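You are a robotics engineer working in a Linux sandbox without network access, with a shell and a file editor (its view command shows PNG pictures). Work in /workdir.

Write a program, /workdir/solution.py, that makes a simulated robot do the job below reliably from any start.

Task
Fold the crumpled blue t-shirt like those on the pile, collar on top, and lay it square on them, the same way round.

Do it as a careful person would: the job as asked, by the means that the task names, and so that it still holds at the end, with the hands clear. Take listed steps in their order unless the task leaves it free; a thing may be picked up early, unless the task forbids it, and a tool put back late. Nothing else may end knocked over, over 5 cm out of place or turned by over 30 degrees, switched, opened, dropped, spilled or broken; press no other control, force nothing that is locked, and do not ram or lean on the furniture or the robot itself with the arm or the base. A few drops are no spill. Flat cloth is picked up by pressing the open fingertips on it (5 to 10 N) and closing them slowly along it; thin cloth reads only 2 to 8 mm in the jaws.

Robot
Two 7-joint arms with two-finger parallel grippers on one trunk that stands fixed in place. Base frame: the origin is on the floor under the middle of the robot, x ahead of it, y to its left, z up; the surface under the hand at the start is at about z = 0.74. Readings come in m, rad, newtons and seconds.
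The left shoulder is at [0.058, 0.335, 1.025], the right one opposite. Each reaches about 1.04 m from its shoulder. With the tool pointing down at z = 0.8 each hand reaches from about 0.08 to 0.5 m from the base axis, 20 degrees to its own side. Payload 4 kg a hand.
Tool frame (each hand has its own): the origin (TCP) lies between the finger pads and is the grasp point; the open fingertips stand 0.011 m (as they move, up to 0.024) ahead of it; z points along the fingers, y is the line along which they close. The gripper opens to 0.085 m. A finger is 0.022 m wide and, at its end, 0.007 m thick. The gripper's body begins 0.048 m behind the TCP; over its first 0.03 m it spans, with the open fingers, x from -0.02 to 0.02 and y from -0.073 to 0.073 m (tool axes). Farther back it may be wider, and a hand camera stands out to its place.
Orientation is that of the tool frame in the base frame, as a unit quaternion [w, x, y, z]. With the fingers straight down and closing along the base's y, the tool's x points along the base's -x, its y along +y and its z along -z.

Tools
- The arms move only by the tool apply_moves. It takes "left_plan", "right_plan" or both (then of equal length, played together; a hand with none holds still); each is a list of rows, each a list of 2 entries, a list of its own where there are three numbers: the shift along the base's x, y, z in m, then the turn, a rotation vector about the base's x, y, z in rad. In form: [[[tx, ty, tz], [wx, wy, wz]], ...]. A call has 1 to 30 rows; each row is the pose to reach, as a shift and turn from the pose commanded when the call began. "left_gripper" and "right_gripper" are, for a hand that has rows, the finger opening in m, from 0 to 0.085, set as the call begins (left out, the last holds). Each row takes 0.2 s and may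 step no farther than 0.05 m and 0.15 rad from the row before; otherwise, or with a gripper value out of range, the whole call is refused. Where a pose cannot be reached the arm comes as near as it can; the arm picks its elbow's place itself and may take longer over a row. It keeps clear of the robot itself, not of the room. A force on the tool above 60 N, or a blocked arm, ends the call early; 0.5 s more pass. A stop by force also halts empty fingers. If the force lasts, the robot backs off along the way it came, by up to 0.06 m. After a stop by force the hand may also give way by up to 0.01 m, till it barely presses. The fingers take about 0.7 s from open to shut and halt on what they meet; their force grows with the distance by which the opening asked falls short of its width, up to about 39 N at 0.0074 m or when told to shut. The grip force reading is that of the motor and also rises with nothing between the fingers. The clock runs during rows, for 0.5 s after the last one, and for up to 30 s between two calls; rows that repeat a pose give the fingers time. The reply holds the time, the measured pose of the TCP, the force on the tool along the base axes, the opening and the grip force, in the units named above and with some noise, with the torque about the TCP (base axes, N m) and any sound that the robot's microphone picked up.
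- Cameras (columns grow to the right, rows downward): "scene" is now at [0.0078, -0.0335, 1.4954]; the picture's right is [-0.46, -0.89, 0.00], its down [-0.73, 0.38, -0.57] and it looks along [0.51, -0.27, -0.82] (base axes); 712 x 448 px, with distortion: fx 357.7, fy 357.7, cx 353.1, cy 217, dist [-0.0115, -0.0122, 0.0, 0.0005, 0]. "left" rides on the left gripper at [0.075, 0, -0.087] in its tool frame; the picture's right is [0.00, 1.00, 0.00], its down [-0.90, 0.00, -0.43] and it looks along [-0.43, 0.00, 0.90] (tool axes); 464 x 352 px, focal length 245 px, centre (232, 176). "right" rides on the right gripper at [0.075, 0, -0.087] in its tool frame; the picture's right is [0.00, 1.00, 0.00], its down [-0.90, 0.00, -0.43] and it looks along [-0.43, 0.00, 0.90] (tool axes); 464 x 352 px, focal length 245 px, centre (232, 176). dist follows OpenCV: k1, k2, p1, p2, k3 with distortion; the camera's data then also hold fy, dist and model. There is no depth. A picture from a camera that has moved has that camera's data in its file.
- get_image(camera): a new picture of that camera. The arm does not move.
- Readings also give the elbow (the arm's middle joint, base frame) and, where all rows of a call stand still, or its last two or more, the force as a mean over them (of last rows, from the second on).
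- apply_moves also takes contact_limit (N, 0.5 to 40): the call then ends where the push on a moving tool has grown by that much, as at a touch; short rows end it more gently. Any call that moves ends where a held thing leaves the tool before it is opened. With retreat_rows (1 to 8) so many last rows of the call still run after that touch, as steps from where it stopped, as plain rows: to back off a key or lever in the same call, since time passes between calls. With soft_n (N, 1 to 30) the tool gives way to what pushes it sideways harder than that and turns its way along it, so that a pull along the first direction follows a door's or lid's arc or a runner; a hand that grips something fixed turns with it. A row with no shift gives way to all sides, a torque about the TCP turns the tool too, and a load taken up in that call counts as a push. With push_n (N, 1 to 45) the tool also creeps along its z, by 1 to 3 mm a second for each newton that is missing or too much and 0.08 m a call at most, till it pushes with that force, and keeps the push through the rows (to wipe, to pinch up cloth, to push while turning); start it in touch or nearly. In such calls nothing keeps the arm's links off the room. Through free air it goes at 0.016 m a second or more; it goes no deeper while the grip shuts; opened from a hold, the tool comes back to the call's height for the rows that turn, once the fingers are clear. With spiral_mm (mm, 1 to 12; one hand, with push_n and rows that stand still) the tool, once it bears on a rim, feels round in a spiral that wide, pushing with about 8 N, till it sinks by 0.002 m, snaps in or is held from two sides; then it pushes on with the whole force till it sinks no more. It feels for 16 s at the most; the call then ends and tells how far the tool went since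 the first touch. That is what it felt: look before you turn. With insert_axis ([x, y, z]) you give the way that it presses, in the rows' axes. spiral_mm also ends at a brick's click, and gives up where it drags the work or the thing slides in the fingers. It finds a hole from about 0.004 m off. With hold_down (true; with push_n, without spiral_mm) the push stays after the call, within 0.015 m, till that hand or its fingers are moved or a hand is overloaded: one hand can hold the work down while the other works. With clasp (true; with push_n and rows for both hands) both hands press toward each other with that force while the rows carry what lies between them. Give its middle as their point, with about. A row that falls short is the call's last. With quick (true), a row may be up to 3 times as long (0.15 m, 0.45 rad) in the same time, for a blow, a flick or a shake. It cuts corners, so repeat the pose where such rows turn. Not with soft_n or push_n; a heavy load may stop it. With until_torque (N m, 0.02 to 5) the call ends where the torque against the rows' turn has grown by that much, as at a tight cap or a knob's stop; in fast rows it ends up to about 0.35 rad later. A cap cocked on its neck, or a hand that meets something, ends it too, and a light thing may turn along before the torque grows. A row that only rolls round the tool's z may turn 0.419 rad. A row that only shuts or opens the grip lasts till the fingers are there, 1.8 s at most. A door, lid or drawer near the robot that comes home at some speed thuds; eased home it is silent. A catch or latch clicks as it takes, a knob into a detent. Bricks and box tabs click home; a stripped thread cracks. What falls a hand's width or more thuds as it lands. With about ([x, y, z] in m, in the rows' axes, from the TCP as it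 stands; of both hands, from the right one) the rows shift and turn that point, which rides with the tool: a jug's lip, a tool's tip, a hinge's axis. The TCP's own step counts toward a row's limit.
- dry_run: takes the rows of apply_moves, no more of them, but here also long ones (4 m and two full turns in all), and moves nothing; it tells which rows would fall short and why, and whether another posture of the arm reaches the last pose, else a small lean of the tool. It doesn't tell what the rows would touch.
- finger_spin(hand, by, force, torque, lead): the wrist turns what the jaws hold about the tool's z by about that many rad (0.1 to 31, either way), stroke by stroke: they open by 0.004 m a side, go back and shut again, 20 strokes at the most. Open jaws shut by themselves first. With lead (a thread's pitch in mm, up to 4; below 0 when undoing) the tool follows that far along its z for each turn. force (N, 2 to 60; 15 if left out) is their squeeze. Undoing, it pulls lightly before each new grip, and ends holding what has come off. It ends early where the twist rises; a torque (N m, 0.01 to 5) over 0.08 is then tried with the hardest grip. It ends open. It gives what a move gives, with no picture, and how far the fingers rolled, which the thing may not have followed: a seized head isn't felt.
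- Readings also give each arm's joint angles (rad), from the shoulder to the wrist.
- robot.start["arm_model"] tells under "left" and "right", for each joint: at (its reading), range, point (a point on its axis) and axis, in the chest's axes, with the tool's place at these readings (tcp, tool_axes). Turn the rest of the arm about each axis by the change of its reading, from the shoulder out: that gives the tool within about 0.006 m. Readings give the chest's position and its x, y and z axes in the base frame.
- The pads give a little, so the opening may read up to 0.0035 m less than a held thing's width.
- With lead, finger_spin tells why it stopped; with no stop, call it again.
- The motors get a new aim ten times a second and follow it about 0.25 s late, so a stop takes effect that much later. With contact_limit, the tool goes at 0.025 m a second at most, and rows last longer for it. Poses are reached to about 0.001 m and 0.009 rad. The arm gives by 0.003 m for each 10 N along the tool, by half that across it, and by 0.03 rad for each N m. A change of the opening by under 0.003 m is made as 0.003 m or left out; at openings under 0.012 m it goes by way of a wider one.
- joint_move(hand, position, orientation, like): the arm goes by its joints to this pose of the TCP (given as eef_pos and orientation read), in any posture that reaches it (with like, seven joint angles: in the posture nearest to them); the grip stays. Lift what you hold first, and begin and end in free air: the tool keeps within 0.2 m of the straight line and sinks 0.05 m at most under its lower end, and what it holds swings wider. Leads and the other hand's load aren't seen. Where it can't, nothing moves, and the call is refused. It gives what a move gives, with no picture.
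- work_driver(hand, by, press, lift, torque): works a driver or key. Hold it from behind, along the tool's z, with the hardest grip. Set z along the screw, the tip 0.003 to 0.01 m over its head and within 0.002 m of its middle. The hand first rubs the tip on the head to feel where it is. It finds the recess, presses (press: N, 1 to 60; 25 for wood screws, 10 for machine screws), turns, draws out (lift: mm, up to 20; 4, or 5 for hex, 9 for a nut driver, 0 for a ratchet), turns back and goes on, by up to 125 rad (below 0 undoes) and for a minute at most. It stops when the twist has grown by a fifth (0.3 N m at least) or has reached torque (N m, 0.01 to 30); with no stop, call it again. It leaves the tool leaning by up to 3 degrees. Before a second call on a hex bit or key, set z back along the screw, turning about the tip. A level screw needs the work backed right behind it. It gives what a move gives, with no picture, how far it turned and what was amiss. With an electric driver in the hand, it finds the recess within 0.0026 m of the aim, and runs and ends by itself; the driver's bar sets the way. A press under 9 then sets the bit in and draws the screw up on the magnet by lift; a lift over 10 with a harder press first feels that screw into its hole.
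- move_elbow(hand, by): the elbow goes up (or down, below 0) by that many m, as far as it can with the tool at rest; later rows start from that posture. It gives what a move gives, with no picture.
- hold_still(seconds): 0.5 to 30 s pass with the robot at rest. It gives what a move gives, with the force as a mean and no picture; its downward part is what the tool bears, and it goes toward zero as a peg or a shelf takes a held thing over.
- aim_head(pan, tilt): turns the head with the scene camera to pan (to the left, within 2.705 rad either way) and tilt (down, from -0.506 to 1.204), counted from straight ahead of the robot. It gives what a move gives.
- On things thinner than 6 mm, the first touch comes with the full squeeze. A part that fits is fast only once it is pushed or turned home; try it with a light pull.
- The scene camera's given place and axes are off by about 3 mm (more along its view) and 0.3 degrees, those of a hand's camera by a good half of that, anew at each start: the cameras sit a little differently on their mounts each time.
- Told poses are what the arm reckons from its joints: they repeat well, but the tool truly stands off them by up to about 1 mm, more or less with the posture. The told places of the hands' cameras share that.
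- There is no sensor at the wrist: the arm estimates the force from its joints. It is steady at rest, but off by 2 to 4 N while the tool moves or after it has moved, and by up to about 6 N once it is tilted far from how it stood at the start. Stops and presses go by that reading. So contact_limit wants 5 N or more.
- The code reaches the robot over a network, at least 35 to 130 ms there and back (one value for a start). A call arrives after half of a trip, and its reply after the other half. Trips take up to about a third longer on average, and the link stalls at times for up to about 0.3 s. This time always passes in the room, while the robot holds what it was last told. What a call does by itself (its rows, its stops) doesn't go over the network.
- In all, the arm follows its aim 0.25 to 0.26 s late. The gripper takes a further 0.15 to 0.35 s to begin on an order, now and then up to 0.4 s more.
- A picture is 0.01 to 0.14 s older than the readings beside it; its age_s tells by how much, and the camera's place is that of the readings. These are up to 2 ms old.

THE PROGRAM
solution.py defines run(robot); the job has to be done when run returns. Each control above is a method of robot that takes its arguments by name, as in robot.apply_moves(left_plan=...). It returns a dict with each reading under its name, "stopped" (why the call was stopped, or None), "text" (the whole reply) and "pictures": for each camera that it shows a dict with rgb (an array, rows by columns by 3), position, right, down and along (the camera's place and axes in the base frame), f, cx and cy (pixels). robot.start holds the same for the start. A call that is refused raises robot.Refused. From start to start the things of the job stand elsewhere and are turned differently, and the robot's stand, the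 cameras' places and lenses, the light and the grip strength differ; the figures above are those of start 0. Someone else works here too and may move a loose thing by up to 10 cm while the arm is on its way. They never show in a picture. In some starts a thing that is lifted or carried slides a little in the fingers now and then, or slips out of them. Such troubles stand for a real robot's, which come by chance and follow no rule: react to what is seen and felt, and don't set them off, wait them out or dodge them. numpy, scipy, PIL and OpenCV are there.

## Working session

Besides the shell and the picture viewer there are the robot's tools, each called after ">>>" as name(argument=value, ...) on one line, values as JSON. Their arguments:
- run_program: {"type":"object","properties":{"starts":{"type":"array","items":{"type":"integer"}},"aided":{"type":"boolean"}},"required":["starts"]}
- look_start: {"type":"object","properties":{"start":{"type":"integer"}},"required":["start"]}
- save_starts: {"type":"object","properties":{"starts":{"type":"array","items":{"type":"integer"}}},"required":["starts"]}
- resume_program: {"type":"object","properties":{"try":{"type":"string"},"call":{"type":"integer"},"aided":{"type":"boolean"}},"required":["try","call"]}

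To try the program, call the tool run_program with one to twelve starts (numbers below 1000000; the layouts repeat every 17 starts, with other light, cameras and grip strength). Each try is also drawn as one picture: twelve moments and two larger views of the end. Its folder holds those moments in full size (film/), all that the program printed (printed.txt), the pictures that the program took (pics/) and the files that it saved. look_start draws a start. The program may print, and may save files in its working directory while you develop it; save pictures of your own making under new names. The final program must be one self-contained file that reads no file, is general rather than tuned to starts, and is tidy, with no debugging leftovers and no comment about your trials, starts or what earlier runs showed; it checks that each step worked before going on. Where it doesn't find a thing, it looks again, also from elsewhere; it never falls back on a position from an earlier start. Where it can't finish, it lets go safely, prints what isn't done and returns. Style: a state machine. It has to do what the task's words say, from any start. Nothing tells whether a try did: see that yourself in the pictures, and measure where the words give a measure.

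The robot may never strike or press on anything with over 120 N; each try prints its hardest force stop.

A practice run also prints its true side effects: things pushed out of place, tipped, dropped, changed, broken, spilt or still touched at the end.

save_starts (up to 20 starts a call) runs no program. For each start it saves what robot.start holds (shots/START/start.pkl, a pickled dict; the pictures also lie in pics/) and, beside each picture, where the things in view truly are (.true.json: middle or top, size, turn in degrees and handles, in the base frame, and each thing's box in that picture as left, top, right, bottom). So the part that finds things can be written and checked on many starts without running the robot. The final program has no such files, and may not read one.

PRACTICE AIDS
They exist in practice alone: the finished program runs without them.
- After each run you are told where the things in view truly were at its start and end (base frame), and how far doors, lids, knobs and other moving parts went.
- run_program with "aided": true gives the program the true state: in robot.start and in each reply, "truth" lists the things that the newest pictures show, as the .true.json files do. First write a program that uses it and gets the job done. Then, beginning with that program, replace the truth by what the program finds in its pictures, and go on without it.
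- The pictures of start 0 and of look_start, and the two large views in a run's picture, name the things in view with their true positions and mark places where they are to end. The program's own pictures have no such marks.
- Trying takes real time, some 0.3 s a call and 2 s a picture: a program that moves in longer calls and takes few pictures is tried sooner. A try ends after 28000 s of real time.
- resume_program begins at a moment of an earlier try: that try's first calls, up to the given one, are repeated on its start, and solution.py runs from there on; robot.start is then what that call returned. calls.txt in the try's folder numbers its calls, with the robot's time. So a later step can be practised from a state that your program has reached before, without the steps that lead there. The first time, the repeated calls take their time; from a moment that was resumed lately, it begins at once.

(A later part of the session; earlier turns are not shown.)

View /tmp/m0.png

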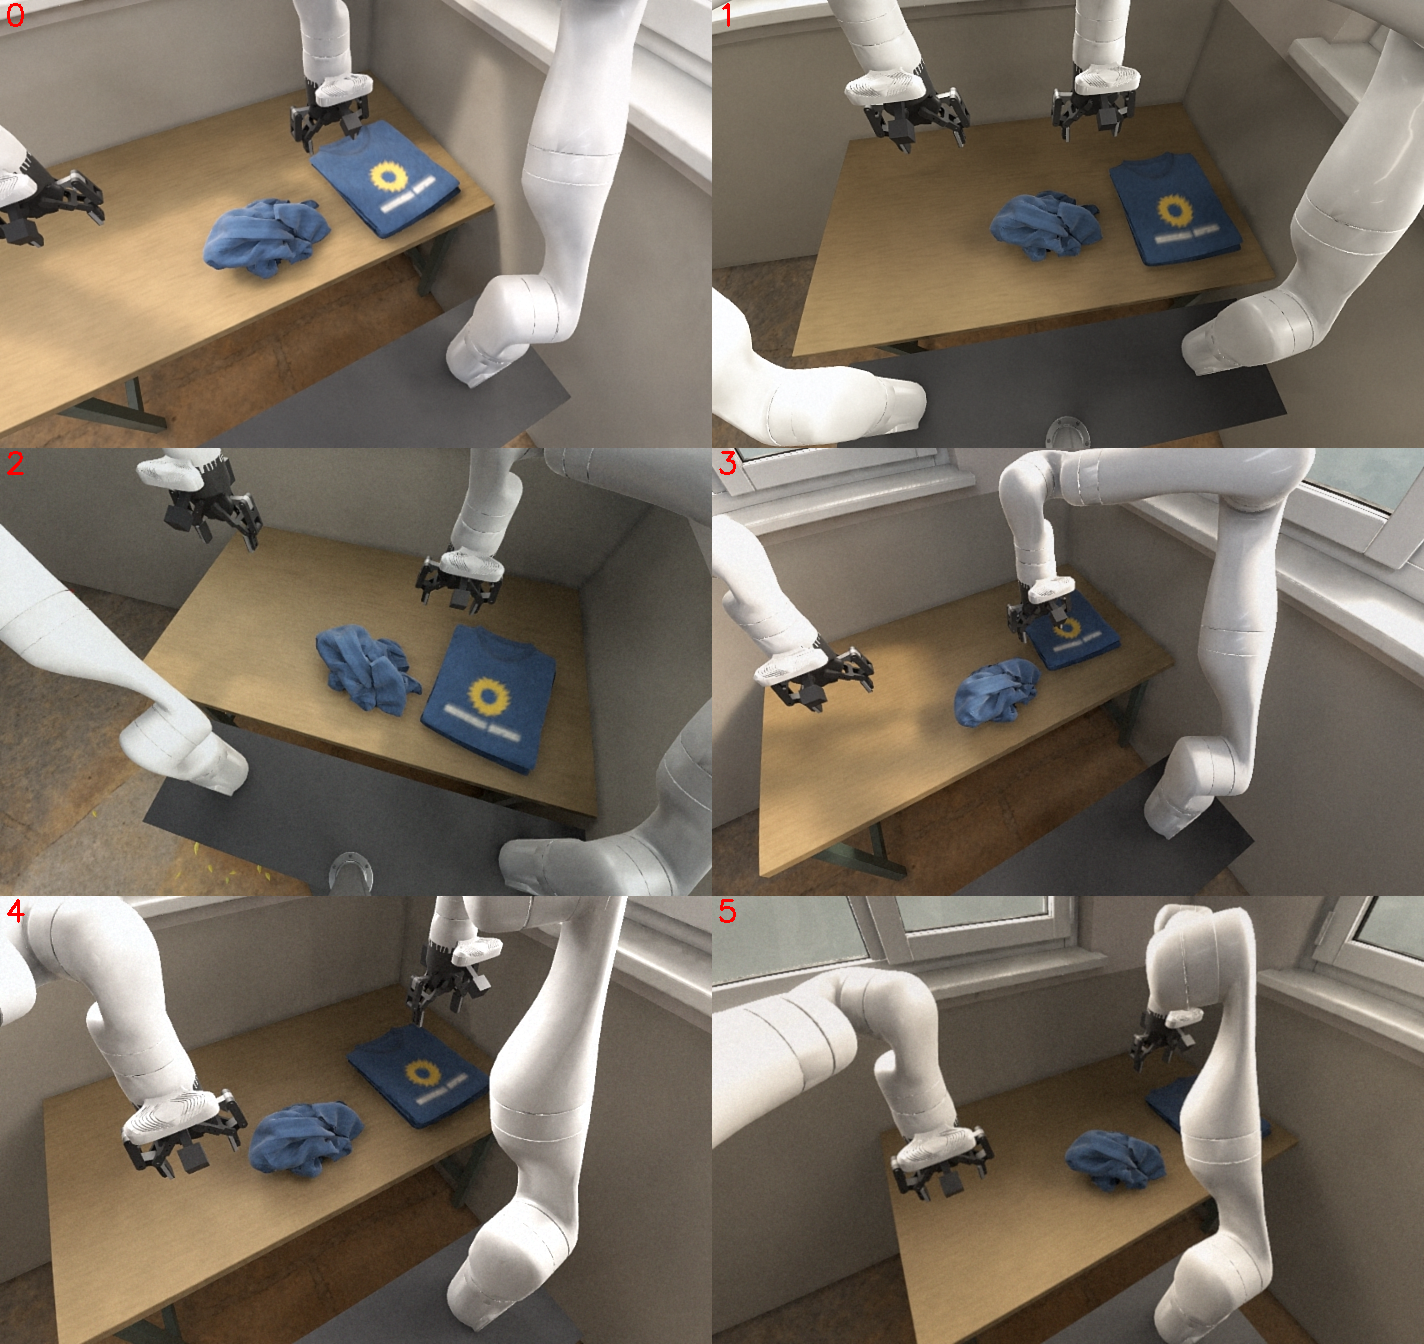

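View /tmp/m1.png

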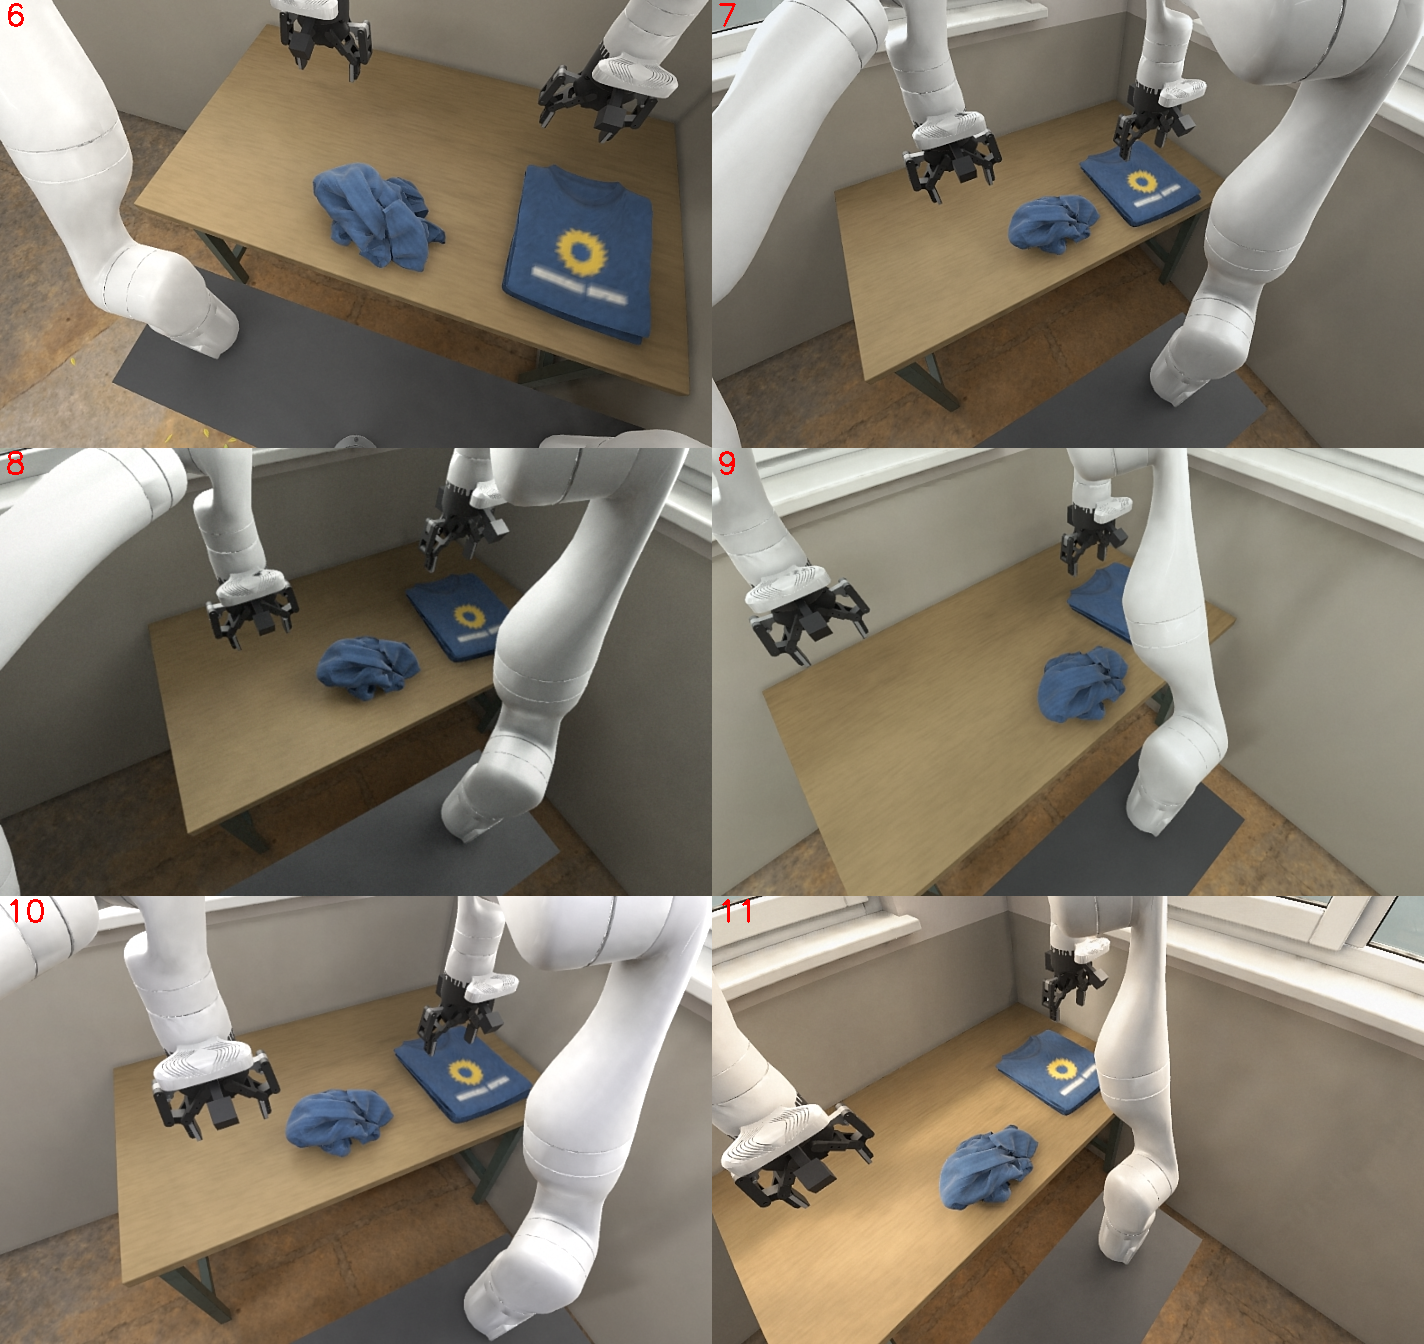

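View /tmp/m2.png

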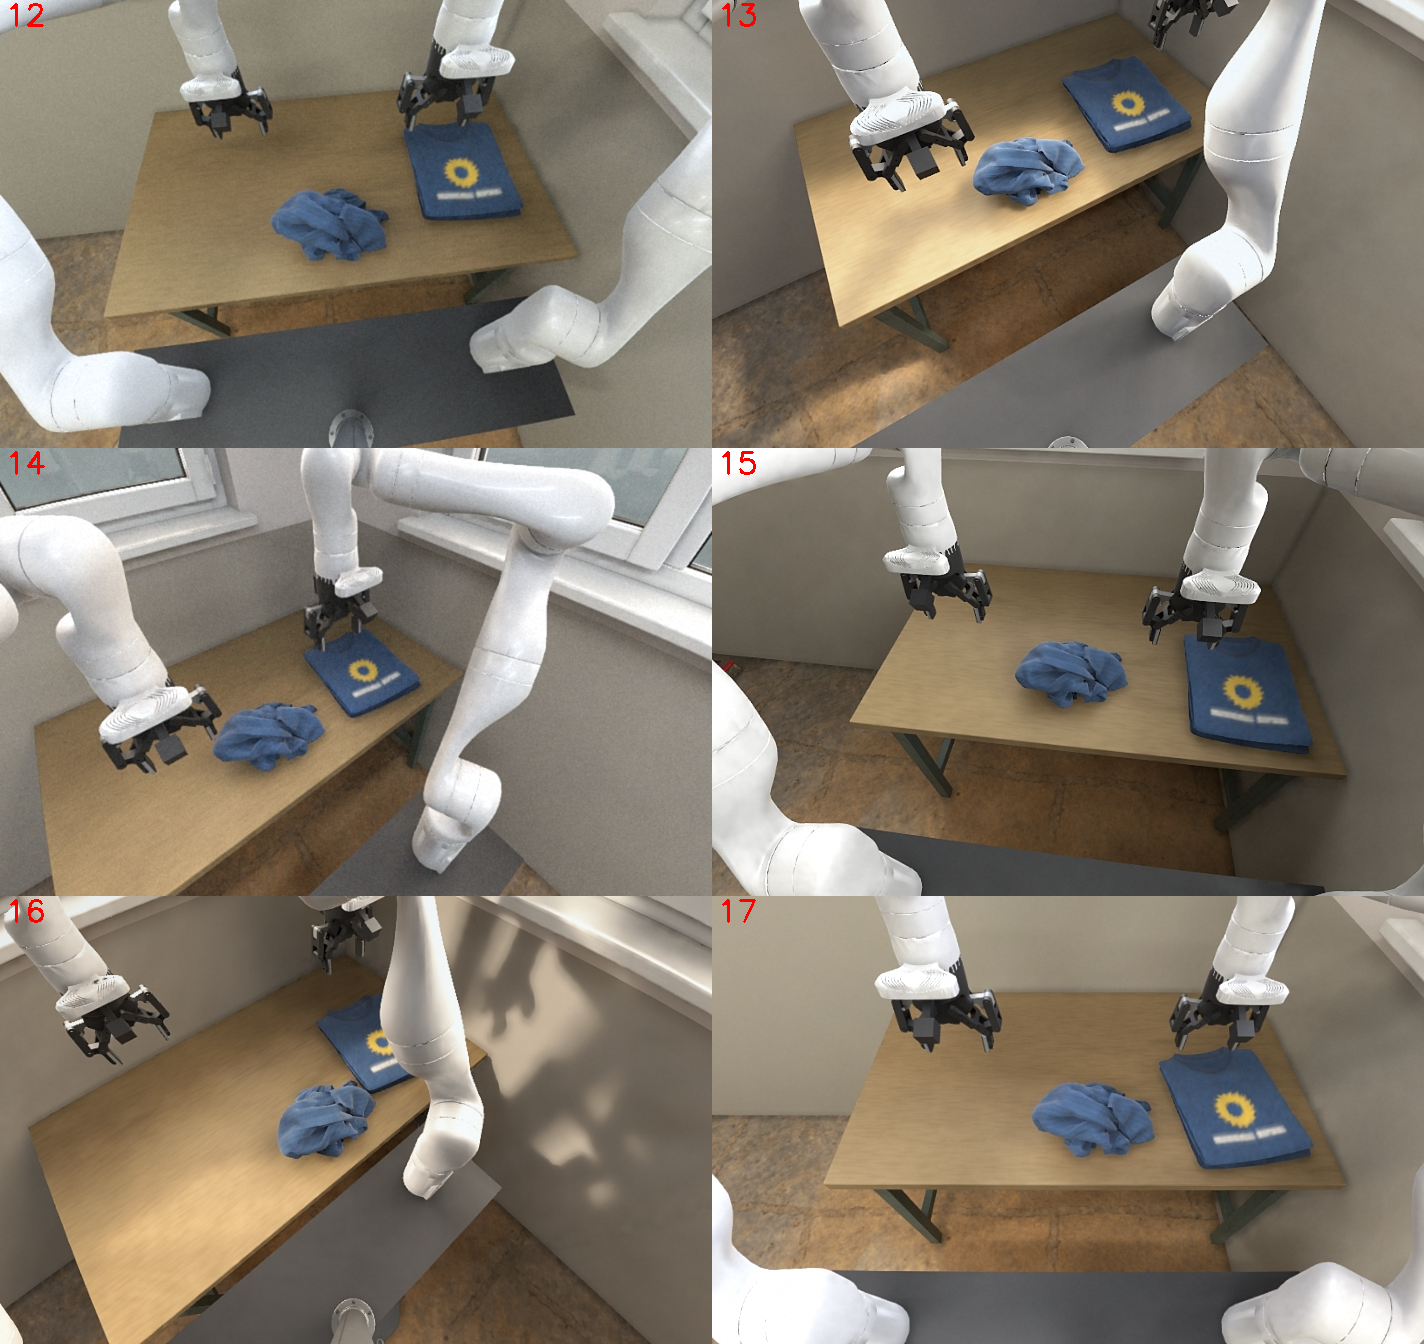

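```bash
mkdir -p /workdir/dev; cd /workdir; cat > dev/util.py <<'E'
import numpy as np, cv2, pickle, json
def project(cam, P):
    P=np.asarray(P,float); d=P-np.asarray(cam['position'])
    z=d@np.asarray(cam['along']); z=np.where(z>1e-3,z,np.nan)
    x=d@np.asarray(cam['right'])/z; y=d@np.asarray(cam['down'])/z
    if cam.get('dist') is not None:
        k1,k2,p1,p2,k3=cam['dist']; r2=x*x+y*y
        r2=np.where(r2<2.5,r2,np.nan)
        s=1+k1*r2+k2*r2**2+k3*r2**3
        x,y=x*s+2*p1*x*y+p2*(r2+2*x*x), y*s+p1*(r2+2*y*y)+2*p2*x*y
    return np.stack([cam['f']*x+cam['cx'],cam.get('fy',cam['f'])*y+cam['cy']],-1)
def top(cam,z=0.74,res=0.003,x0=1.25,y0=0.9,x1=0.0,y1=-1.2):
    xs=np.arange(x0,x1,-res); ys=np.arange(y0,y1,-res)
    X,Y=np.meshgrid(xs,ys,indexing='ij')
    uv=np.nan_to_num(project(cam,np.stack([X,Y,X*0+z],-1)),nan=-10).astype(np.float32)
    return cv2.remap(cam['rgb'],uv[...,0],uv[...,1],cv2.INTER_LINEAR)
def grid(im,res=0.003,x0=1.25,y0=0.9):
    im=im.copy()
    for x in np.arange(0,1.3,0.1):
        r=int(round((x0-x)/res)); 
        for y in np.arange(-1.2,1.0,0.1):
            c=int(round((y0-y)/res)); cv2.circle(im,(c,r),1,(255,0,0),-1)
        cv2.putText(im,f'{x:.1f}',(0,r),0,0.4,(255,255,0),1)
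    for y in np.arange(-1.2,1.0,0.2):
        c=int(round((y0-y)/res)); cv2.putText(im,f'{y:.1f}',(c-10,12),0,0.4,(255,255,0),1)
    return im
def start(i): return pickle.load(open(f'/workdir/shots/{i}/start.pkl','rb'))
def loadpic(p):
    p=p.replace('.png','')
    c=json.load(open(p+'.json')); c={k:(np.array(v) if isinstance(v,list) else v) for k,v in c.items()}
    c['rgb']=cv2.imread(p+'.png')[...,::-1].copy(); return c
def save(p,im): cv2.imwrite(p,im[...,::-1] if im.ndim==3 else im)
def sheet(ims,n):
    h=max(i.shape[0] for i in ims); w=max(i.shape[1] for i in ims)
    ims=[np.pad(i if i.ndim==3 else np.dstack([i]*3),((0,h-i.shape[0]),(0,w-i.shape[1]),(0,0))) for i in ims]
    while len(ims)%n: ims.append(ims[0]*0)
    return np.vstack([np.hstack(ims[k:k+n]) for k in range(0,len(ims),n)])
E
cd dev; python3 -c "
from util import *
ims=[]
for i in [1,2,3,5,6,9,12,15,17]:
    s=start(i); im=grid(top(s['pictures']['scene'])); cv2.putText(im,str(i),(30,50),0,1,(255,0,0),2); ims.append(im)
save('/tmp/t.png',sheet(ims,3))
for i in range(20):
    s=start(i); c=s['pictures']['scene']; print(i,c['position'],c['f'],c['dist'],s['head pan, tilt'],s['left_eef_pos'],s['right_eef_pos'],s['left_orientation'],s['pictures']['left']['f'],s['chest position'], s['arm_model']['left']['point'][0])
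"; python3 -c "import mujoco; print(mujoco.__version__)"; lscpu | head -30
```

```text
0 [ 0.0078 -0.0335  1.4954] 357.7 [-0.0115 -0.0122  0.      0.0005  0.    ] [-0.483, 0.96] [0.4949, 0.2237, 1.0237] [0.488, -0.2392, 1.0196] [0.0, 0.0, 1.0, 0.0] 245.3 [-0.0, -0.0002, 1.0249] [0.06, 0.33, -0.1284]
1 [ 0.0112 -0.0114  1.4909] 306.3 [-0.0115 -0.0122  0.      0.0005  0.    ] [-0.168, 1.025] [0.432, 0.1574, 1.1089] [0.4419, -0.1274, 1.0801] [0.0, 0.0, 1.0, 0.001] 245.3 [-0.0001, -0.0, 1.0249] [0.06, 0.33, -0.1284]
2 [0.0076 0.0188 1.4891] 311.6 [-0.0115 -0.0122  0.      0.0005  0.    ] [0.286, 1.052] [0.4019, 0.3662, 1.11] [0.4566, -0.0548, 1.0123] [0.001, 0.0, 1.0, 0.0] 245.3 [0.0001, -0.0, 1.0249] [0.06, 0.33, -0.1284]
3 [ 0.0106 -0.0397  1.5026] 306.1 [-0.0115 -0.0122  0.      0.0005  0.    ] [-0.538, 0.864] [0.5178, 0.1657, 1.0219] [0.4815, -0.2522, 1.0208] [0.001, -0.001, 1.0, 0.0] 245.3 [-0.0, 0.0002, 1.0249] [0.06, 0.33, -0.1284]
4 [ 0.0109 -0.0392  1.5027] 375.8 [-0.0115 -0.0122  0.      0.0005  0.    ] [-0.529, 0.862] [0.3765, -0.0074, 1.0556] [0.4665, -0.4995, 1.0683] [0.0, -0.001, 1.0, -0.001] 245.3 [0.0001, 0.0003, 1.0247] [0.06, 0.33, -0.1284]
5 [ 0.0164 -0.0401  1.5115] 318.5 [-0.0115 -0.0122  0.      0.0005  0.    ] [-0.506, 0.754] [0.3759, -0.0245, 1.06] [0.5019, -0.5623, 1.0473] [0.0, 0.0, 1.0, 0.0] 245.3 [-0.0002, 0.0001, 1.025] [0.06, 0.33, -0.1284]
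6 [0.0053 0.0222 1.4879] 379.3 [-0.0115 -0.0122  0.      0.0005  0.    ] [0.349, 1.07] [0.4849, 0.2455, 1.0498] [0.5166, -0.1687, 1.0291] [0.0, 0.0, 1.0, 0.0] 245.3 [0.0001, -0.0001, 1.0248] [0.06, 0.33, -0.1284]
7 [ 0.0111 -0.0393  1.5031] 319.6 [-0.0115 -0.0122  0.      0.0005  0.    ] [-0.531, 0.857] [0.4514, -0.0879, 1.1181] [0.4042, -0.455, 1.0902] [0.0, 0.0, 1.0, 0.0] 245.3 [-0.0001, -0.0001, 1.0246] [0.06, 0.33, -0.1284]
8 [ 0.0107 -0.0349  1.4994] 329.1 [-0.0115 -0.0122  0.      0.0005  0.    ] [-0.482, 0.906] [0.4536, -0.081, 1.0607] [0.4207, -0.4649, 1.1185] [0.001, 0.0, 1.0, -0.002] 245.3 [0.0001, 0.0001, 1.0247] [0.06, 0.33, -0.1284]
9 [ 5.0000e-04 -5.1100e-02  1.5006e+00] 351.3 [-0.0115 -0.0122  0.      0.0005  0.    ] [-0.735, 0.888] [0.543, -0.0225, 1.086] [0.4889, -0.5507, 1.0231] [0.0, 0.0, 1.0, 0.0] 245.3 [-0.0001, 0.0, 1.0248] [0.06, 0.33, -0.1284]
10 [ 0.0146 -0.0327  1.5031] 364.5 [-0.0115 -0.0122  0.      0.0005  0.    ] [-0.435, 0.857] [0.3761, -0.0064, 1.1179] [0.4513, -0.4352, 1.0564] [0.0, 0.0, 1.0, 0.0] 245.3 [-0.0, 0.0001, 1.0248] [0.06, 0.33, -0.1284]
11 [-0.0053 -0.058   1.502 ] 319.9 [-0.0115 -0.0122  0.      0.0005  0.    ] [-0.852, 0.871] [0.3763, -0.0082, 1.107] [0.4263, -0.571, 1.0886] [-0.001, 0.0, 1.0, 0.0] 245.3 [0.0001, 0.0001, 1.0248] [0.06, 0.33, -0.1284]
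12 [ 0.0099 -0.0086  1.4892] 313.5 [-0.0115 -0.0122  0.      0.0005  0.    ] [-0.129, 1.049] [0.5211, 0.155, 1.0148] [0.4078, -0.213, 1.1032] [0.0, 0.0, 1.0, 0.0] 245.3 [0.0, 0.0001, 1.0249] [0.06, 0.33, -0.1284]
13 [ 0.0022 -0.0338  1.4901] 345.8 [-0.0115 -0.0122  0.      0.0005  0.    ] [-0.527, 1.037] [0.3758, -0.0194, 1.096] [0.4633, -0.5543, 1.0853] [0.0, 0.0, 1.0, 0.0] 245.3 [0.0001, 0.0, 1.0248] [0.06, 0.33, -0.1284]
14 [ 0.0068 -0.0528  1.5102] 311.1 [-0.0115 -0.0122  0.      0.0005  0.    ] [-0.698, 0.77] [0.376, -0.012, 1.0886] [0.413, -0.3533, 1.1133] [0.0, 0.0, 1.0, 0.0] 245.3 [0.0002, -0.0, 1.0247] [0.06, 0.33, -0.1284]
15 [0.0203 0.0091 1.5016] 350.4 [-0.0115 -0.0122  0.      0.0005  0.    ] [0.119, 0.876] [0.4723, 0.2691, 1.0692] [0.4388, -0.1352, 1.0867] [0.0, 0.0, 1.0, 0.0] 245.3 [0.0001, -0.0, 1.0249] [0.06, 0.33, -0.1284]
16 [-0.0063 -0.0438  1.489 ] 307.2 [-0.0115 -0.0122  0.      0.0005  0.    ] [-0.723, 1.052] [0.5434, -0.0017, 1.0686] [0.477, -0.4409, 1.0776] [0.0, 0.0, 1.0, 0.0] 245.3 [0.0, -0.0, 1.0248] [0.06, 0.33, -0.1284]
17 [0.0163 0.     1.4958] 360.6 [-0.0115 -0.0122  0.      0.0005  0.    ] [0.0, 0.955] [0.4273, 0.17, 1.0987] [0.4827, -0.25, 1.0487] [0.0, 0.0, 1.0, 0.0] 245.3 [0.0002, 0.0001, 1.0247] [0.06, 0.33, -0.1284]
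18 [ 0.0131 -0.0031  1.4921] 313.5 [-0.0115 -0.0122  0.      0.0005  0.    ] [-0.045, 1.007] [0.4827, 0.251, 1.0781] [0.5177, -0.1649, 1.0155] [0.0, -0.001, 1.0, 0.001] 245.3 [-0.0001, 0.0001, 1.0248] [0.06, 0.33, -0.1284]
19 [0.0101 0.0151 1.4876] 318.1 [-0.0115 -0.0122  0.      0.0005  0.    ] [0.225, 1.047] [0.4297, 0.3331, 1.0755] [0.3738, -0.0424, 1.0797] [0.001, 0.0, 1.0, 0.001] 245.3 [-0.0001, 0.0001, 1.0249] [0.06, 0.33, -0.1284]
3.10.0bash: lscpu: command not found
```

View /tmp/t.png

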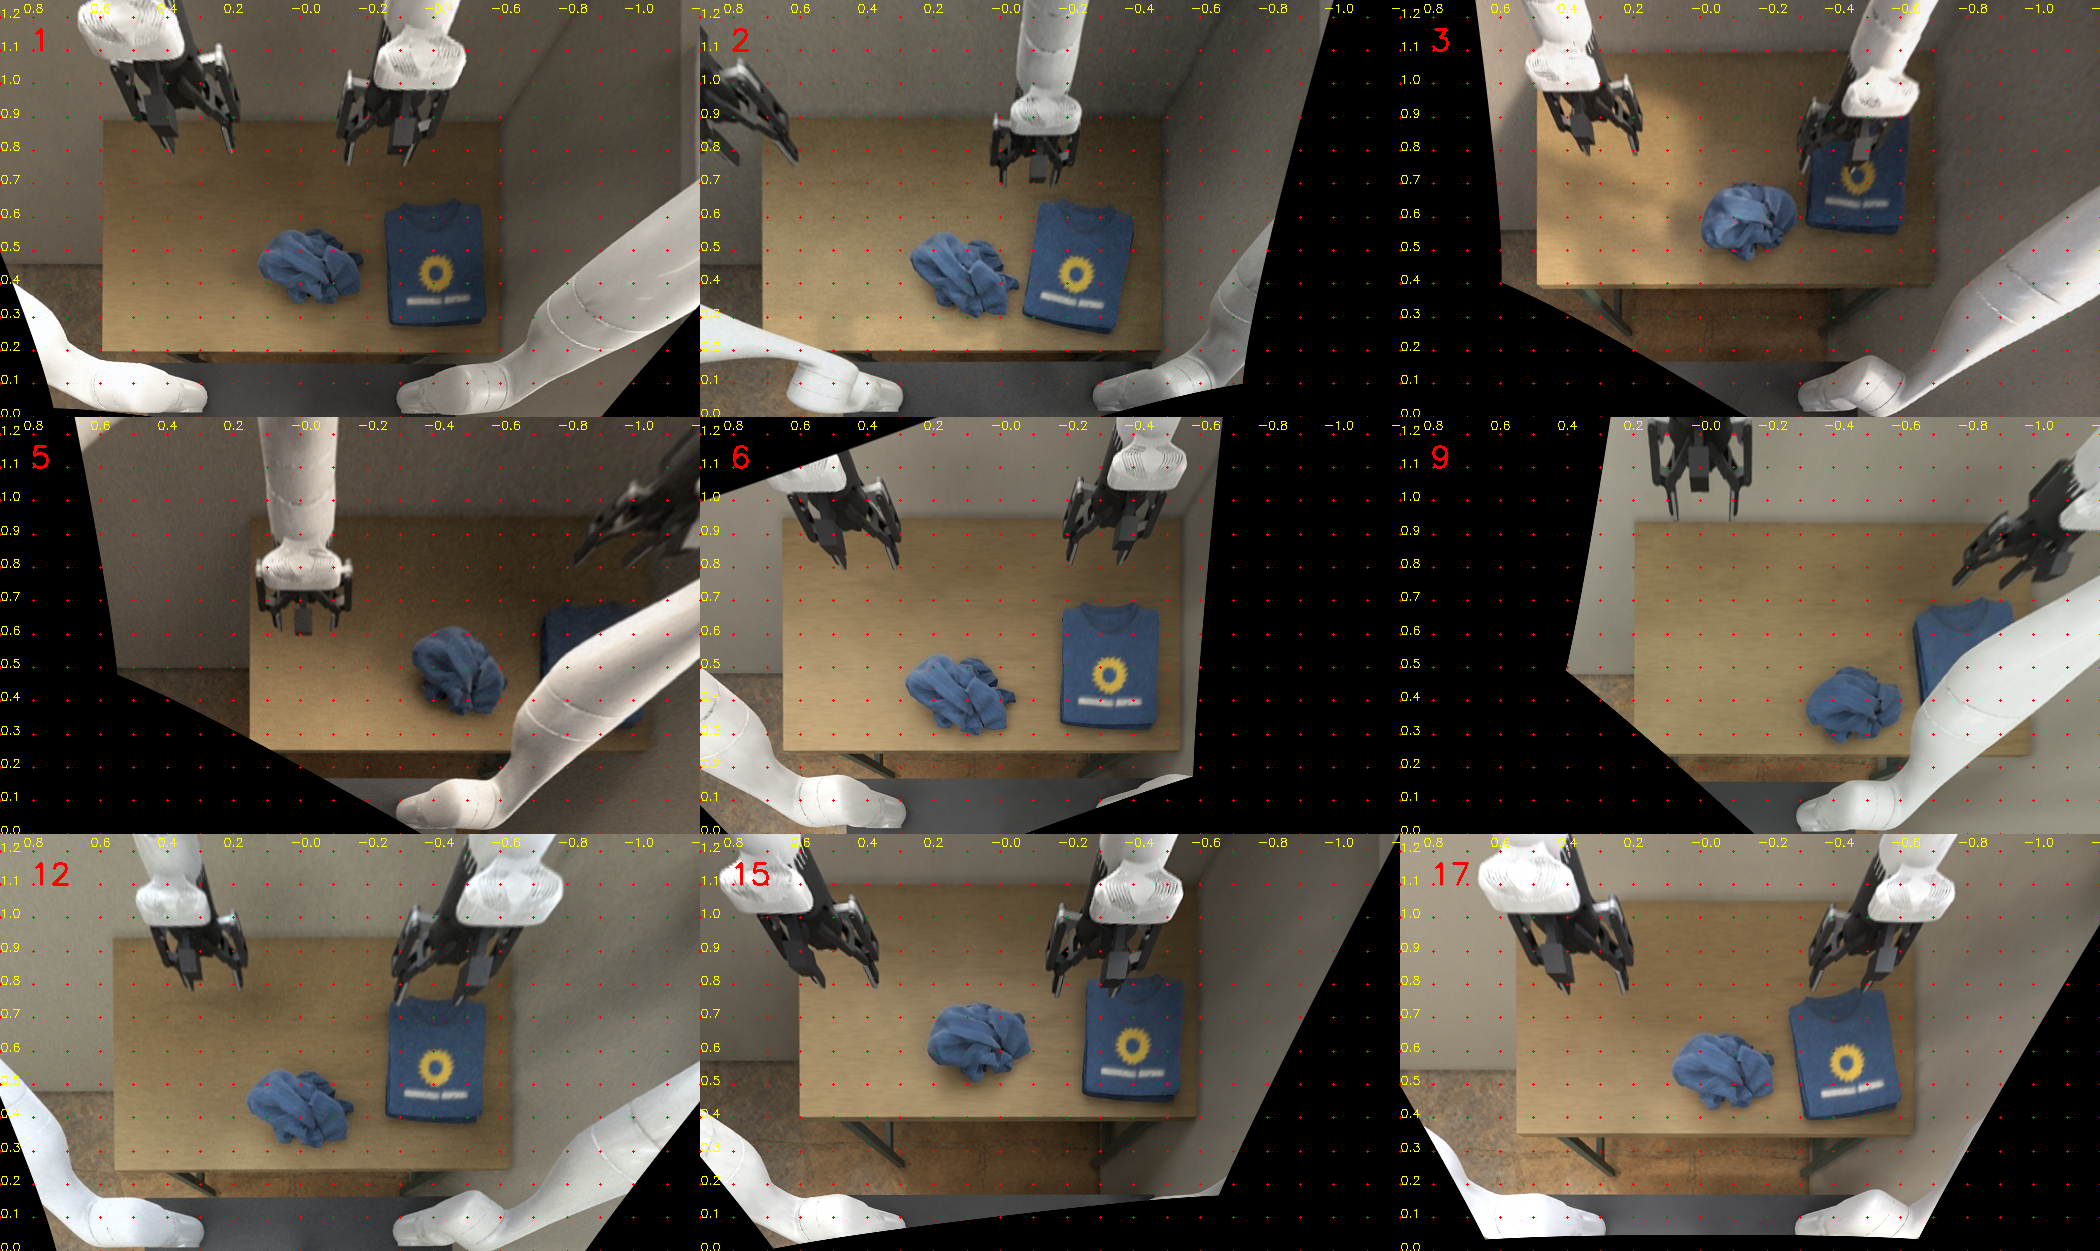

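```bash
cd /workdir; cat > dev/lib0.py <<'E'
import time
import numpy as np, cv2
from scipy.spatial.transform import Rotation as Rot, Slerp
HANDS=('left','right')
DOWN=Rot.from_quat([0,1,0,0])
def down(yaw=0.): return Rot.from_euler('z',yaw)*DOWN
def frame(z,y):
    z=np.array(z,float); z/=np.linalg.norm(z); y=np.array(y,float); y-=z*(y@z); y/=np.linalg.norm(y)
    return Rot.from_matrix(np.c_[np.cross(y,z),y,z])
class Bot:
    def __init__(s,robot):
        s.r=robot; s.last=robot.start; s.t0=time.time(); s.truth=robot.start.get('truth'); s.n=0
    def call(s,name,**kw):
        t=time.time(); r=getattr(s.r,name)(**kw); s.n+=1
        if 'left_eef_pos' in r: s.last=r
        if r.get('truth'): s.truth=r['truth']
        L=s.last
        print(f"#{s.n} {name} real {time.time()-t:.1f} t={L['time_s']} stop={r.get('stopped')} "+' | '.join(f"{L[h+'_eef_pos']} F{L[h+'_force']} w{L[h+'_width']} g{L[h+'_grip_force']}" for h in HANDS),flush=True)
        return r
    def pos(s,h): return np.array(s.last[h+'_eef_pos'])
    def rot(s,h): return Rot.from_quat(s.last[h+'_orientation'],scalar_first=True)
    def move(s,grip={},step=0.045,turn=0.13,hold=0,**kw):
        paths={h:kw.pop(h) for h in HANDS if h in kw}
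        paths={h:(p if isinstance(p,list) else [p]) for h,p in paths.items()}
        cur={h:(s.pos(h),s.rot(h)) for h in paths}; rows={h:[] for h in paths}
        for k in range(max(map(len,paths.values()))):
            nxt={}
            for h,p in paths.items():
                P,R=p[min(k,len(p)-1)]
                nxt[h]=(cur[h][0] if P is None else np.array(P,float),cur[h][1] if R is None else R)
            n=max(1,*[int(np.ceil(max(np.linalg.norm(nxt[h][0]-cur[h][0])/step,(nxt[h][1]*cur[h][1].inv()).magnitude()/turn))) for h in paths])
            for h in paths:
                w=(nxt[h][1]*cur[h][1].inv()).as_rotvec()
                for i in range(1,n+1): rows[h].append((cur[h][0]+(nxt[h][0]-cur[h][0])*i/n,Rot.from_rotvec(w*i/n)*cur[h][1]))
            cur=nxt
        for h in paths: rows[h]+=[rows[h][-1]]*hold
        return s.play(rows,grip,**kw)
    def play(s,rows,grip={},**kw):
        n=len(next(iter(rows.values())))
        for a in range(0,n,30):
            args=dict(kw)
            for h in rows:
                p0,r0=s.pos(h),s.rot(h)
                args[h+'_plan']=[[(p-p0).tolist(),(r*r0.inv()).as_rotvec().tolist()] for p,r in rows[h][a:a+30]]
                if h in grip and a==0: args[h+'_gripper']=grip[h]
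            r=s.call('apply_moves',**args)
            if r['stopped']: break
        return r
    def grip(s,n=4,**kw):
        g={h:kw.pop(h) for h in HANDS if h in kw}
        for h in g: kw[h+'_plan']=[[[0,0,0],[0,0,0]]]*n; kw[h+'_gripper']=g[h]
        return s.call('apply_moves',**kw)
    def pic(s,c='scene'):
        r=s.call('get_image',camera=c)
        if r.get('truth'): print('   ',s.shirt())
        return r['pictures'][c]
    def shirt(s):
        t=s.truth['things'] if isinstance(s.truth,dict) else s.truth
        return next((x for x in t if 'work' in x['name']),None)
E
cat > dev/e1.py <<'E'
def run(robot):
    b=Bot(robot)
    print(robot.start['truth'])
    c=np.array(b.shirt()['centre'])
    r=b.move(left=((0.4,0.5,1.1),down()),right=((c[0],c[1],0.92),down()))
    print(r['text'],r.keys(),r['pictures'].keys())
    r=b.move(right=((c[0],c[1],0.79),down()))
    r=b.grip(right=0.0)
    print(r['text'])
    b.pic('right')
    b.move(right=((c[0],c[1],1.1),down()))
    b.pic('scene')
    b.move(right=((0.55,0.0,1.62),frame((0.3,1,-0.3),(-1,0,0))))
    b.call('aim_head',pan=0,tilt=0.45)
    b.pic('scene')
    r=b.call('hold_still',seconds=3)
    print(r['text'])
    b.pic('scene')
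E
cat dev/lib0.py dev/e1.py > solution.py
```

```text
(no output)
```

>>> run_program(starts=[1], aided=true)

```text
start 1: the program ran to its end; ended at 21 s after 11 calls; force stops 0; side effects: work shirt is still touched; picture: runs/002_start1/film.png
truly, at the start (base frame, m): blue work t-shirt middle [0.431, -0.024, 0.782], its own corners (two of the hem, then the upper outer ends) [[0.358, -0.064, 0.741], [0.455, -0.055, 0.799], [0.369, -0.134, 0.741], [0.4, -0.006, 0.741]], the middle of its top edge [0.431, -0.11, 0.742], 14% lying open; folded blue t-shirt middle [0.459, -0.383, 0.769], turned -86.0 degrees; folded blue t-shirt middle [0.464, -0.387, 0.749], turned -89.0 degrees
truly, at the end (base frame, m): blue work t-shirt middle [0.54, 0.029, 1.313], its own corners (two of the hem, then the upper outer ends) [[0.503, -0.01, 1.228], [0.545, 0.042, 1.46], [0.528, -0.021, 1.312], [0.524, 0.054, 0.99]], the middle of its top edge [0.598, -0.033, 1.188], 8% lying open
 [0.345, -0.073, 0.978]], 'top_z': 1.126, 'own_corners': [[0.344, -0.037, 0.867], [0.451, -0.024, 1.049], [0.354, -0.052, 0.955], [0.402, -0.007, 0.741]], 'lies_open': 0.08, 'neck': [0.389, -0.068, 0.847]}
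#7 apply_moves real 95.5 t=15.4 stop=None [0.4002, 0.4999, 1.1] F[-1.1, -1.0, 0.4] w0.0852 g0.1 | [0.5172, -0.0065, 1.4744] F[-2.1, -0.3, -2.2] w0.0108 g19.3
#8 aim_head real 31.1 t=16.9 stop=None [0.4002, 0.4999, 1.1] F[-1.1, -1.1, 0.4] w0.0852 g0.0 | [0.5171, -0.0065, 1.4741] F[-1.6, -0.5, -2.1] w0.0108 g19.2
#9 get_image real 3.6 t=16.9 stop=None [0.4002, 0.4999, 1.1] F[-1.1, -1.1, 0.4] w0.0852 g0.0 | [0.5171, -0.0065, 1.4741] F[-1.6, -0.5, -2.1] w0.0108 g19.2
    {'name': 'blue work t-shirt', 'centre': [0.54, 0.029, 1.313], 'corners': [[0.619, 0.073, 1.182], [0.494, 0.107, 1.398], [0.481, -0.044, 1.407], [0.61, -0.065, 1.213]], 'top_z': 1.519, 'own_corners': [[0.503, -0.01, 1.228], [0.545, 0.042, 1.46], [0.528, -0.021, 1.312], [0.524, 0.054, 0.99]], 'lies_open': 0.08, 'neck': [0.597, -0.033, 1.188]}
#10 hold_still real 79.9 t=20.6 stop=None [0.4002, 0.4999, 1.1] F[-1.1, -1.0, 0.3] w0.0852 g0.1 | [0.5172, -0.0065, 1.474] F[-1.6, -0.3, -2.0] w0.0108 g19.0
time_s: 20.6
left_eef_pos: [0.4002, 0.4999, 1.1]
left_orientation: [0.0, 0.0, 1.0, 0.0]
left_force: [-1.1, -1.0, 0.3]
left_mean force: [-1.13, -1.07, 0.35]
left_ft_torque: [0.14, -0.02, -0.07]
left_width: 0.0852
left_grip_force: 0.1
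left_joint angles: [-1.377, 0.518, -1.494, 1.48, 0.518, 1.613, 3.06]
left_elbow: [0.088, 0.5309, 1.3929]
right_eef_pos: [0.5172, -0.0065, 1.474]
right_orientation: [0.381, -0.386, 0.798, 0.261]
right_force: [-1.6, -0.3, -2.0]
right_mean force: [-1.59, -0.3, -1.95]
right_ft_torque: [-0.02, 0.23, -0.49]
right_width: 0.0108
right_grip_force: 19.0
right_joint angles: [0.094, 0.648, -2.384, 0.443, 1.557, 1.756, 3.065]
right_elbow: [0.3101, -0.3229, 1.363]
chest position: [-0.0001, -0.0, 1.0249]
chest axes: [[1.0, 0.0, 0.0], [0.0, 1.0, 0.0], [0.0, 0.0, 1.0]]
head pan, tilt: [0.0, 0.45]
#11 get_image real 3.6 t=20.6 stop=None [0.4002, 0.4999, 1.1] F[-1.1, -1.0, 0.3] w0.0852 g0.1 | [0.5172, -0.0065, 1.474] F[-1.6, -0.3, -2.0] w0.0108 g19.0
    {'name': 'blue work t-shirt', 'centre': [0.54, 0.029, 1.313], 'corners': [[0.619, 0.073, 1.182], [0.494, 0.107, 1.398], [0.481, -0.044, 1.407], [0.61, -0.065, 1.213]], 'top_z': 1.519, 'own_corners': [[0.503, -0.01, 1.228], [0.545, 0.042, 1.46], [0.528, -0.021, 1.312], [0.524, 0.054, 0.99]], 'lies_open': 0.08, 'neck': [0.598, -0.033, 1.188]}
```

```bash
cd /workdir; ls -R runs/002_start1; grep '^#' runs/002_start1/printed.txt; head -c 3000 runs/002_start1/printed.txt; cat runs/002_start1/calls.txt | cut -c1-300
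```

```text
runs/002_start1:
calls.txt
film
film.png
pics
printed.txt
solution.py

runs/002_start1/film:
00_0s.png
01_8s.png
02_8s.png
03_10s.png
04_10s.png
05_15s.png
06_15s.png
07_17s.png
08_17s.png
09_21s.png
10_21s.png
11_21s.png

runs/002_start1/pics:
000_left.json
000_left.png
000_right.json
000_right.png
000_scene.json
000_scene.png
005_right.json
005_right.png
007_scene.json
007_scene.png
011_scene.json
011_scene.png
013_scene.json
013_scene.png
#1 apply_moves real 2.2 t=3.1 stop=None [0.3993, 0.5009, 1.1006] F[-0.5, -1.8, 0.6] w0.0852 g0.0 | [0.431, -0.0241, 0.9195] F[-0.6, -0.2, -0.6] w0.0852 g0.0
#2 apply_moves real 11.1 t=4.3 stop=None [0.4002, 0.4999, 1.1] F[-0.7, -0.7, 0.4] w0.0852 g0.0 | [0.4308, -0.0225, 0.7923] F[0.2, -0.1, 2.7] w0.0852 g0.0
#3 apply_moves real 88.9 t=8.2 stop=None [0.4001, 0.4999, 1.1] F[-0.6, -1.2, 0.4] w0.0852 g0.1 | [0.4313, -0.0243, 0.7932] F[-0.4, -2.2, 7.2] w0.0128 g24.7
#4 get_image real 3.7 t=8.2 stop=None [0.4001, 0.4999, 1.1] F[-0.6, -1.2, 0.4] w0.0852 g0.1 | [0.4313, -0.0243, 0.7932] F[-0.4, -2.2, 7.2] w0.0128 g24.7
#5 apply_moves real 36.8 t=10.2 stop=None [0.4003, 0.4999, 1.1] F[-0.8, -1.1, 0.5] w0.0852 g0.0 | [0.4305, -0.0242, 1.097] F[-0.2, -1.3, -1.2] w0.0116 g22.1
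#6 get_image real 2.5 t=10.2 stop=None [0.4003, 0.4999, 1.1] F[-0.8, -1.1, 0.5] w0.0852 g0.0 | [0.4305, -0.0242, 1.097] F[-0.2, -1.3, -1.2] w0.0116 g22.1
#7 apply_moves real 95.5 t=15.4 stop=None [0.4002, 0.4999, 1.1] F[-1.1, -1.0, 0.4] w0.0852 g0.1 | [0.5172, -0.0065, 1.4744] F[-2.1, -0.3, -2.2] w0.0108 g19.3
#8 aim_head real 31.1 t=16.9 stop=None [0.4002, 0.4999, 1.1] F[-1.1, -1.1, 0.4] w0.0852 g0.0 | [0.5171, -0.0065, 1.4741] F[-1.6, -0.5, -2.1] w0.0108 g19.2
#9 get_image real 3.6 t=16.9 stop=None [0.4002, 0.4999, 1.1] F[-1.1, -1.1, 0.4] w0.0852 g0.0 | [0.5171, -0.0065, 1.4741] F[-1.6, -0.5, -2.1] w0.0108 g19.2
#10 hold_still real 79.9 t=20.6 stop=None [0.4002, 0.4999, 1.1] F[-1.1, -1.0, 0.3] w0.0852 g0.1 | [0.5172, -0.0065, 1.474] F[-1.6, -0.3, -2.0] w0.0108 g19.0
#11 get_image real 3.6 t=20.6 stop=None [0.4002, 0.4999, 1.1] F[-1.1, -1.0, 0.3] w0.0852 g0.1 | [0.5172, -0.0065, 1.474] F[-1.6, -0.3, -2.0] w0.0108 g19.0
[{'name': 'blue work t-shirt', 'centre': [0.431, -0.024, 0.782], 'corners': [[0.563, -0.048, 0.749], [0.409, 0.119, 0.808], [0.34, -0.089, 0.742], [0.465, -0.184, 0.742]], 'top_z': 0.864, 'own_corners': [[0.358, -0.064, 0.741], [0.455, -0.055, 0.799], [0.369, -0.134, 0.741], [0.4, -0.006, 0.741]], 'lies_open': 0.14, 'neck': [0.431, -0.11, 0.742]}, {'name': 'folded blue t-shirt', 'centre': [0.459, -0.383, 0.769], 'size': [0.286, 0.372, 0.02], 'yaw': -86.0, 'tilt': 0, 'foot_top_z': [0.76, 0.779]}, {'name': 'folded blue t-shirt', 'centre': [0.464, -0.387, 0.749], 'size': [0.286, 0.372, 0.02], 'yaw': -89.0, 'tilt': 0, 'foot_top_z': [0.736, 0.762]}]
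#1 apply_moves real 2.2 t=3.1 stop=None [0.3993, 0.5009, 1.1006] F[-0.5, -1.8, 0.6] w0.0852 g0.0 | [0.431, -0.0241, 0.9195] F[-0.6, -0.2, -0.6] w0.0852 g0.0
time_s: 3.1
left_eef_pos: [0.3993, 0.5009, 1.1006]
left_orientation: [0.002, 0.0, 1.0, -0.002]
left_force: [-0.5, -1.8, 0.6]
left_ft_torque: [0.22, 0.01, -0.01]
left_width: 0.0852
left_grip_force: 0.0
left_joint angles: [-1.388, 0.522, -1.503, 1.48, 0.517, 1.613, 3.063]
left_elbow: [0.086, 0.5331, 1.3931]
right_eef_pos: [0.431, -0.0241, 0.9195]
right_orientation: [0.001, 0.001, 1.0, -0.001]
right_force: [-0.6, -0.2, -0.6]
right_ft_torque: [0.16, -0.04, -0.09]
right_width: 0.0852
right_grip_force: 0.0
right_joint angles: [0.365, 0.585, -0.515, 1.569, 0.318, 1.073, 2.18]
right_elbow: [0.2771, -0.2541, 1.377]
left joints allow a turn about the tool's z of: [0.524, -6.283]
right joints allow a turn about the tool's z of: [6.283, -1.571]
chest position: [-0.0001, -0.0, 1.0249]
chest axes: [[1.0, 0.0001, 0.0], [-0.0001, 1.0, 0.0], [0.0, 0.0, 1.0]]
head pan, tilt: [-0.168, 1.025] dict_keys(['stopped', 'text', 'time_s', 'left_eef_pos', 'left_orientation', 'left_force', 'left_ft_torque', 'left_width', 'left_grip_force', 'left_joint angles', 'left_elbow', 'right_eef_pos', 'right_orientation', 'right_force', 'right_ft_torque', 'right_width', 'right_grip_force', 'right_joint angles', 'right_elbow', "left joints allow a turn about the tool's z of", "right joints allow a turn about the tool's z of", 'chest position', 'chest axes', 'head pan, tilt', 'truth', 'pictures']) dict_keys([])
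#2 apply_moves real 11.1 t=4.3 stop=None [0.4002, 0.4999, 1.1] F[-0.7, -0.7, 0.4] w0.0852 g0.0 | [0.4308, -0.0225, 0.7923] F[0.2, -0.1, 2.7] w0.0852 g0.0
#3 apply_moves real 88.9 t=8.2 stop=None [0.4001, 0.4999, 1.1] F[-0.6, -1.2, 0.4] w0.0852 g0.1 | [0.4313, -0.0243, 0.7932] F[-0.4, -2.2, 7.2] w0.0128 g24.7
time_s: 8.2
left_eef_pos: [0.4001, 0.4999, 1.1]
left_orientation: [0.0, 0.0, 1.0, 0.0]
left_force: [-0.6, -1.2, 0.4]
left_mean force: [-0.75, -1.02, 0.56]
left_ft_torque: [0.15, -0.11, -0.01]
left_width: 0.0852
left_grip_force: 0.1
left_joint angles: [-1.377, 0.518, -1.494, 1.48, 0.518, 1.613, 3.06]
left_elbow: [0.088, 0.531, 1.3929]
right_eef_pos: [0.4313, -0.0243, 0.7932]
right_orientation: [0.002, -0.001, 1.0, 0.001]
right_force: [-0.4, -2.2, 7.2]
right_mean force: [-0.31, -0.44,1 3.1 s apply_moves
2 4.3 s apply_moves
3 8.2 s apply_moves
4 8.2 s get_image
5 10.2 s apply_moves
6 10.3 s get_image
7 15.4 s apply_moves
8 16.9 s aim_head
9 17.0 s get_image
10 20.6 s hold_still
11 20.7 s get_image
```

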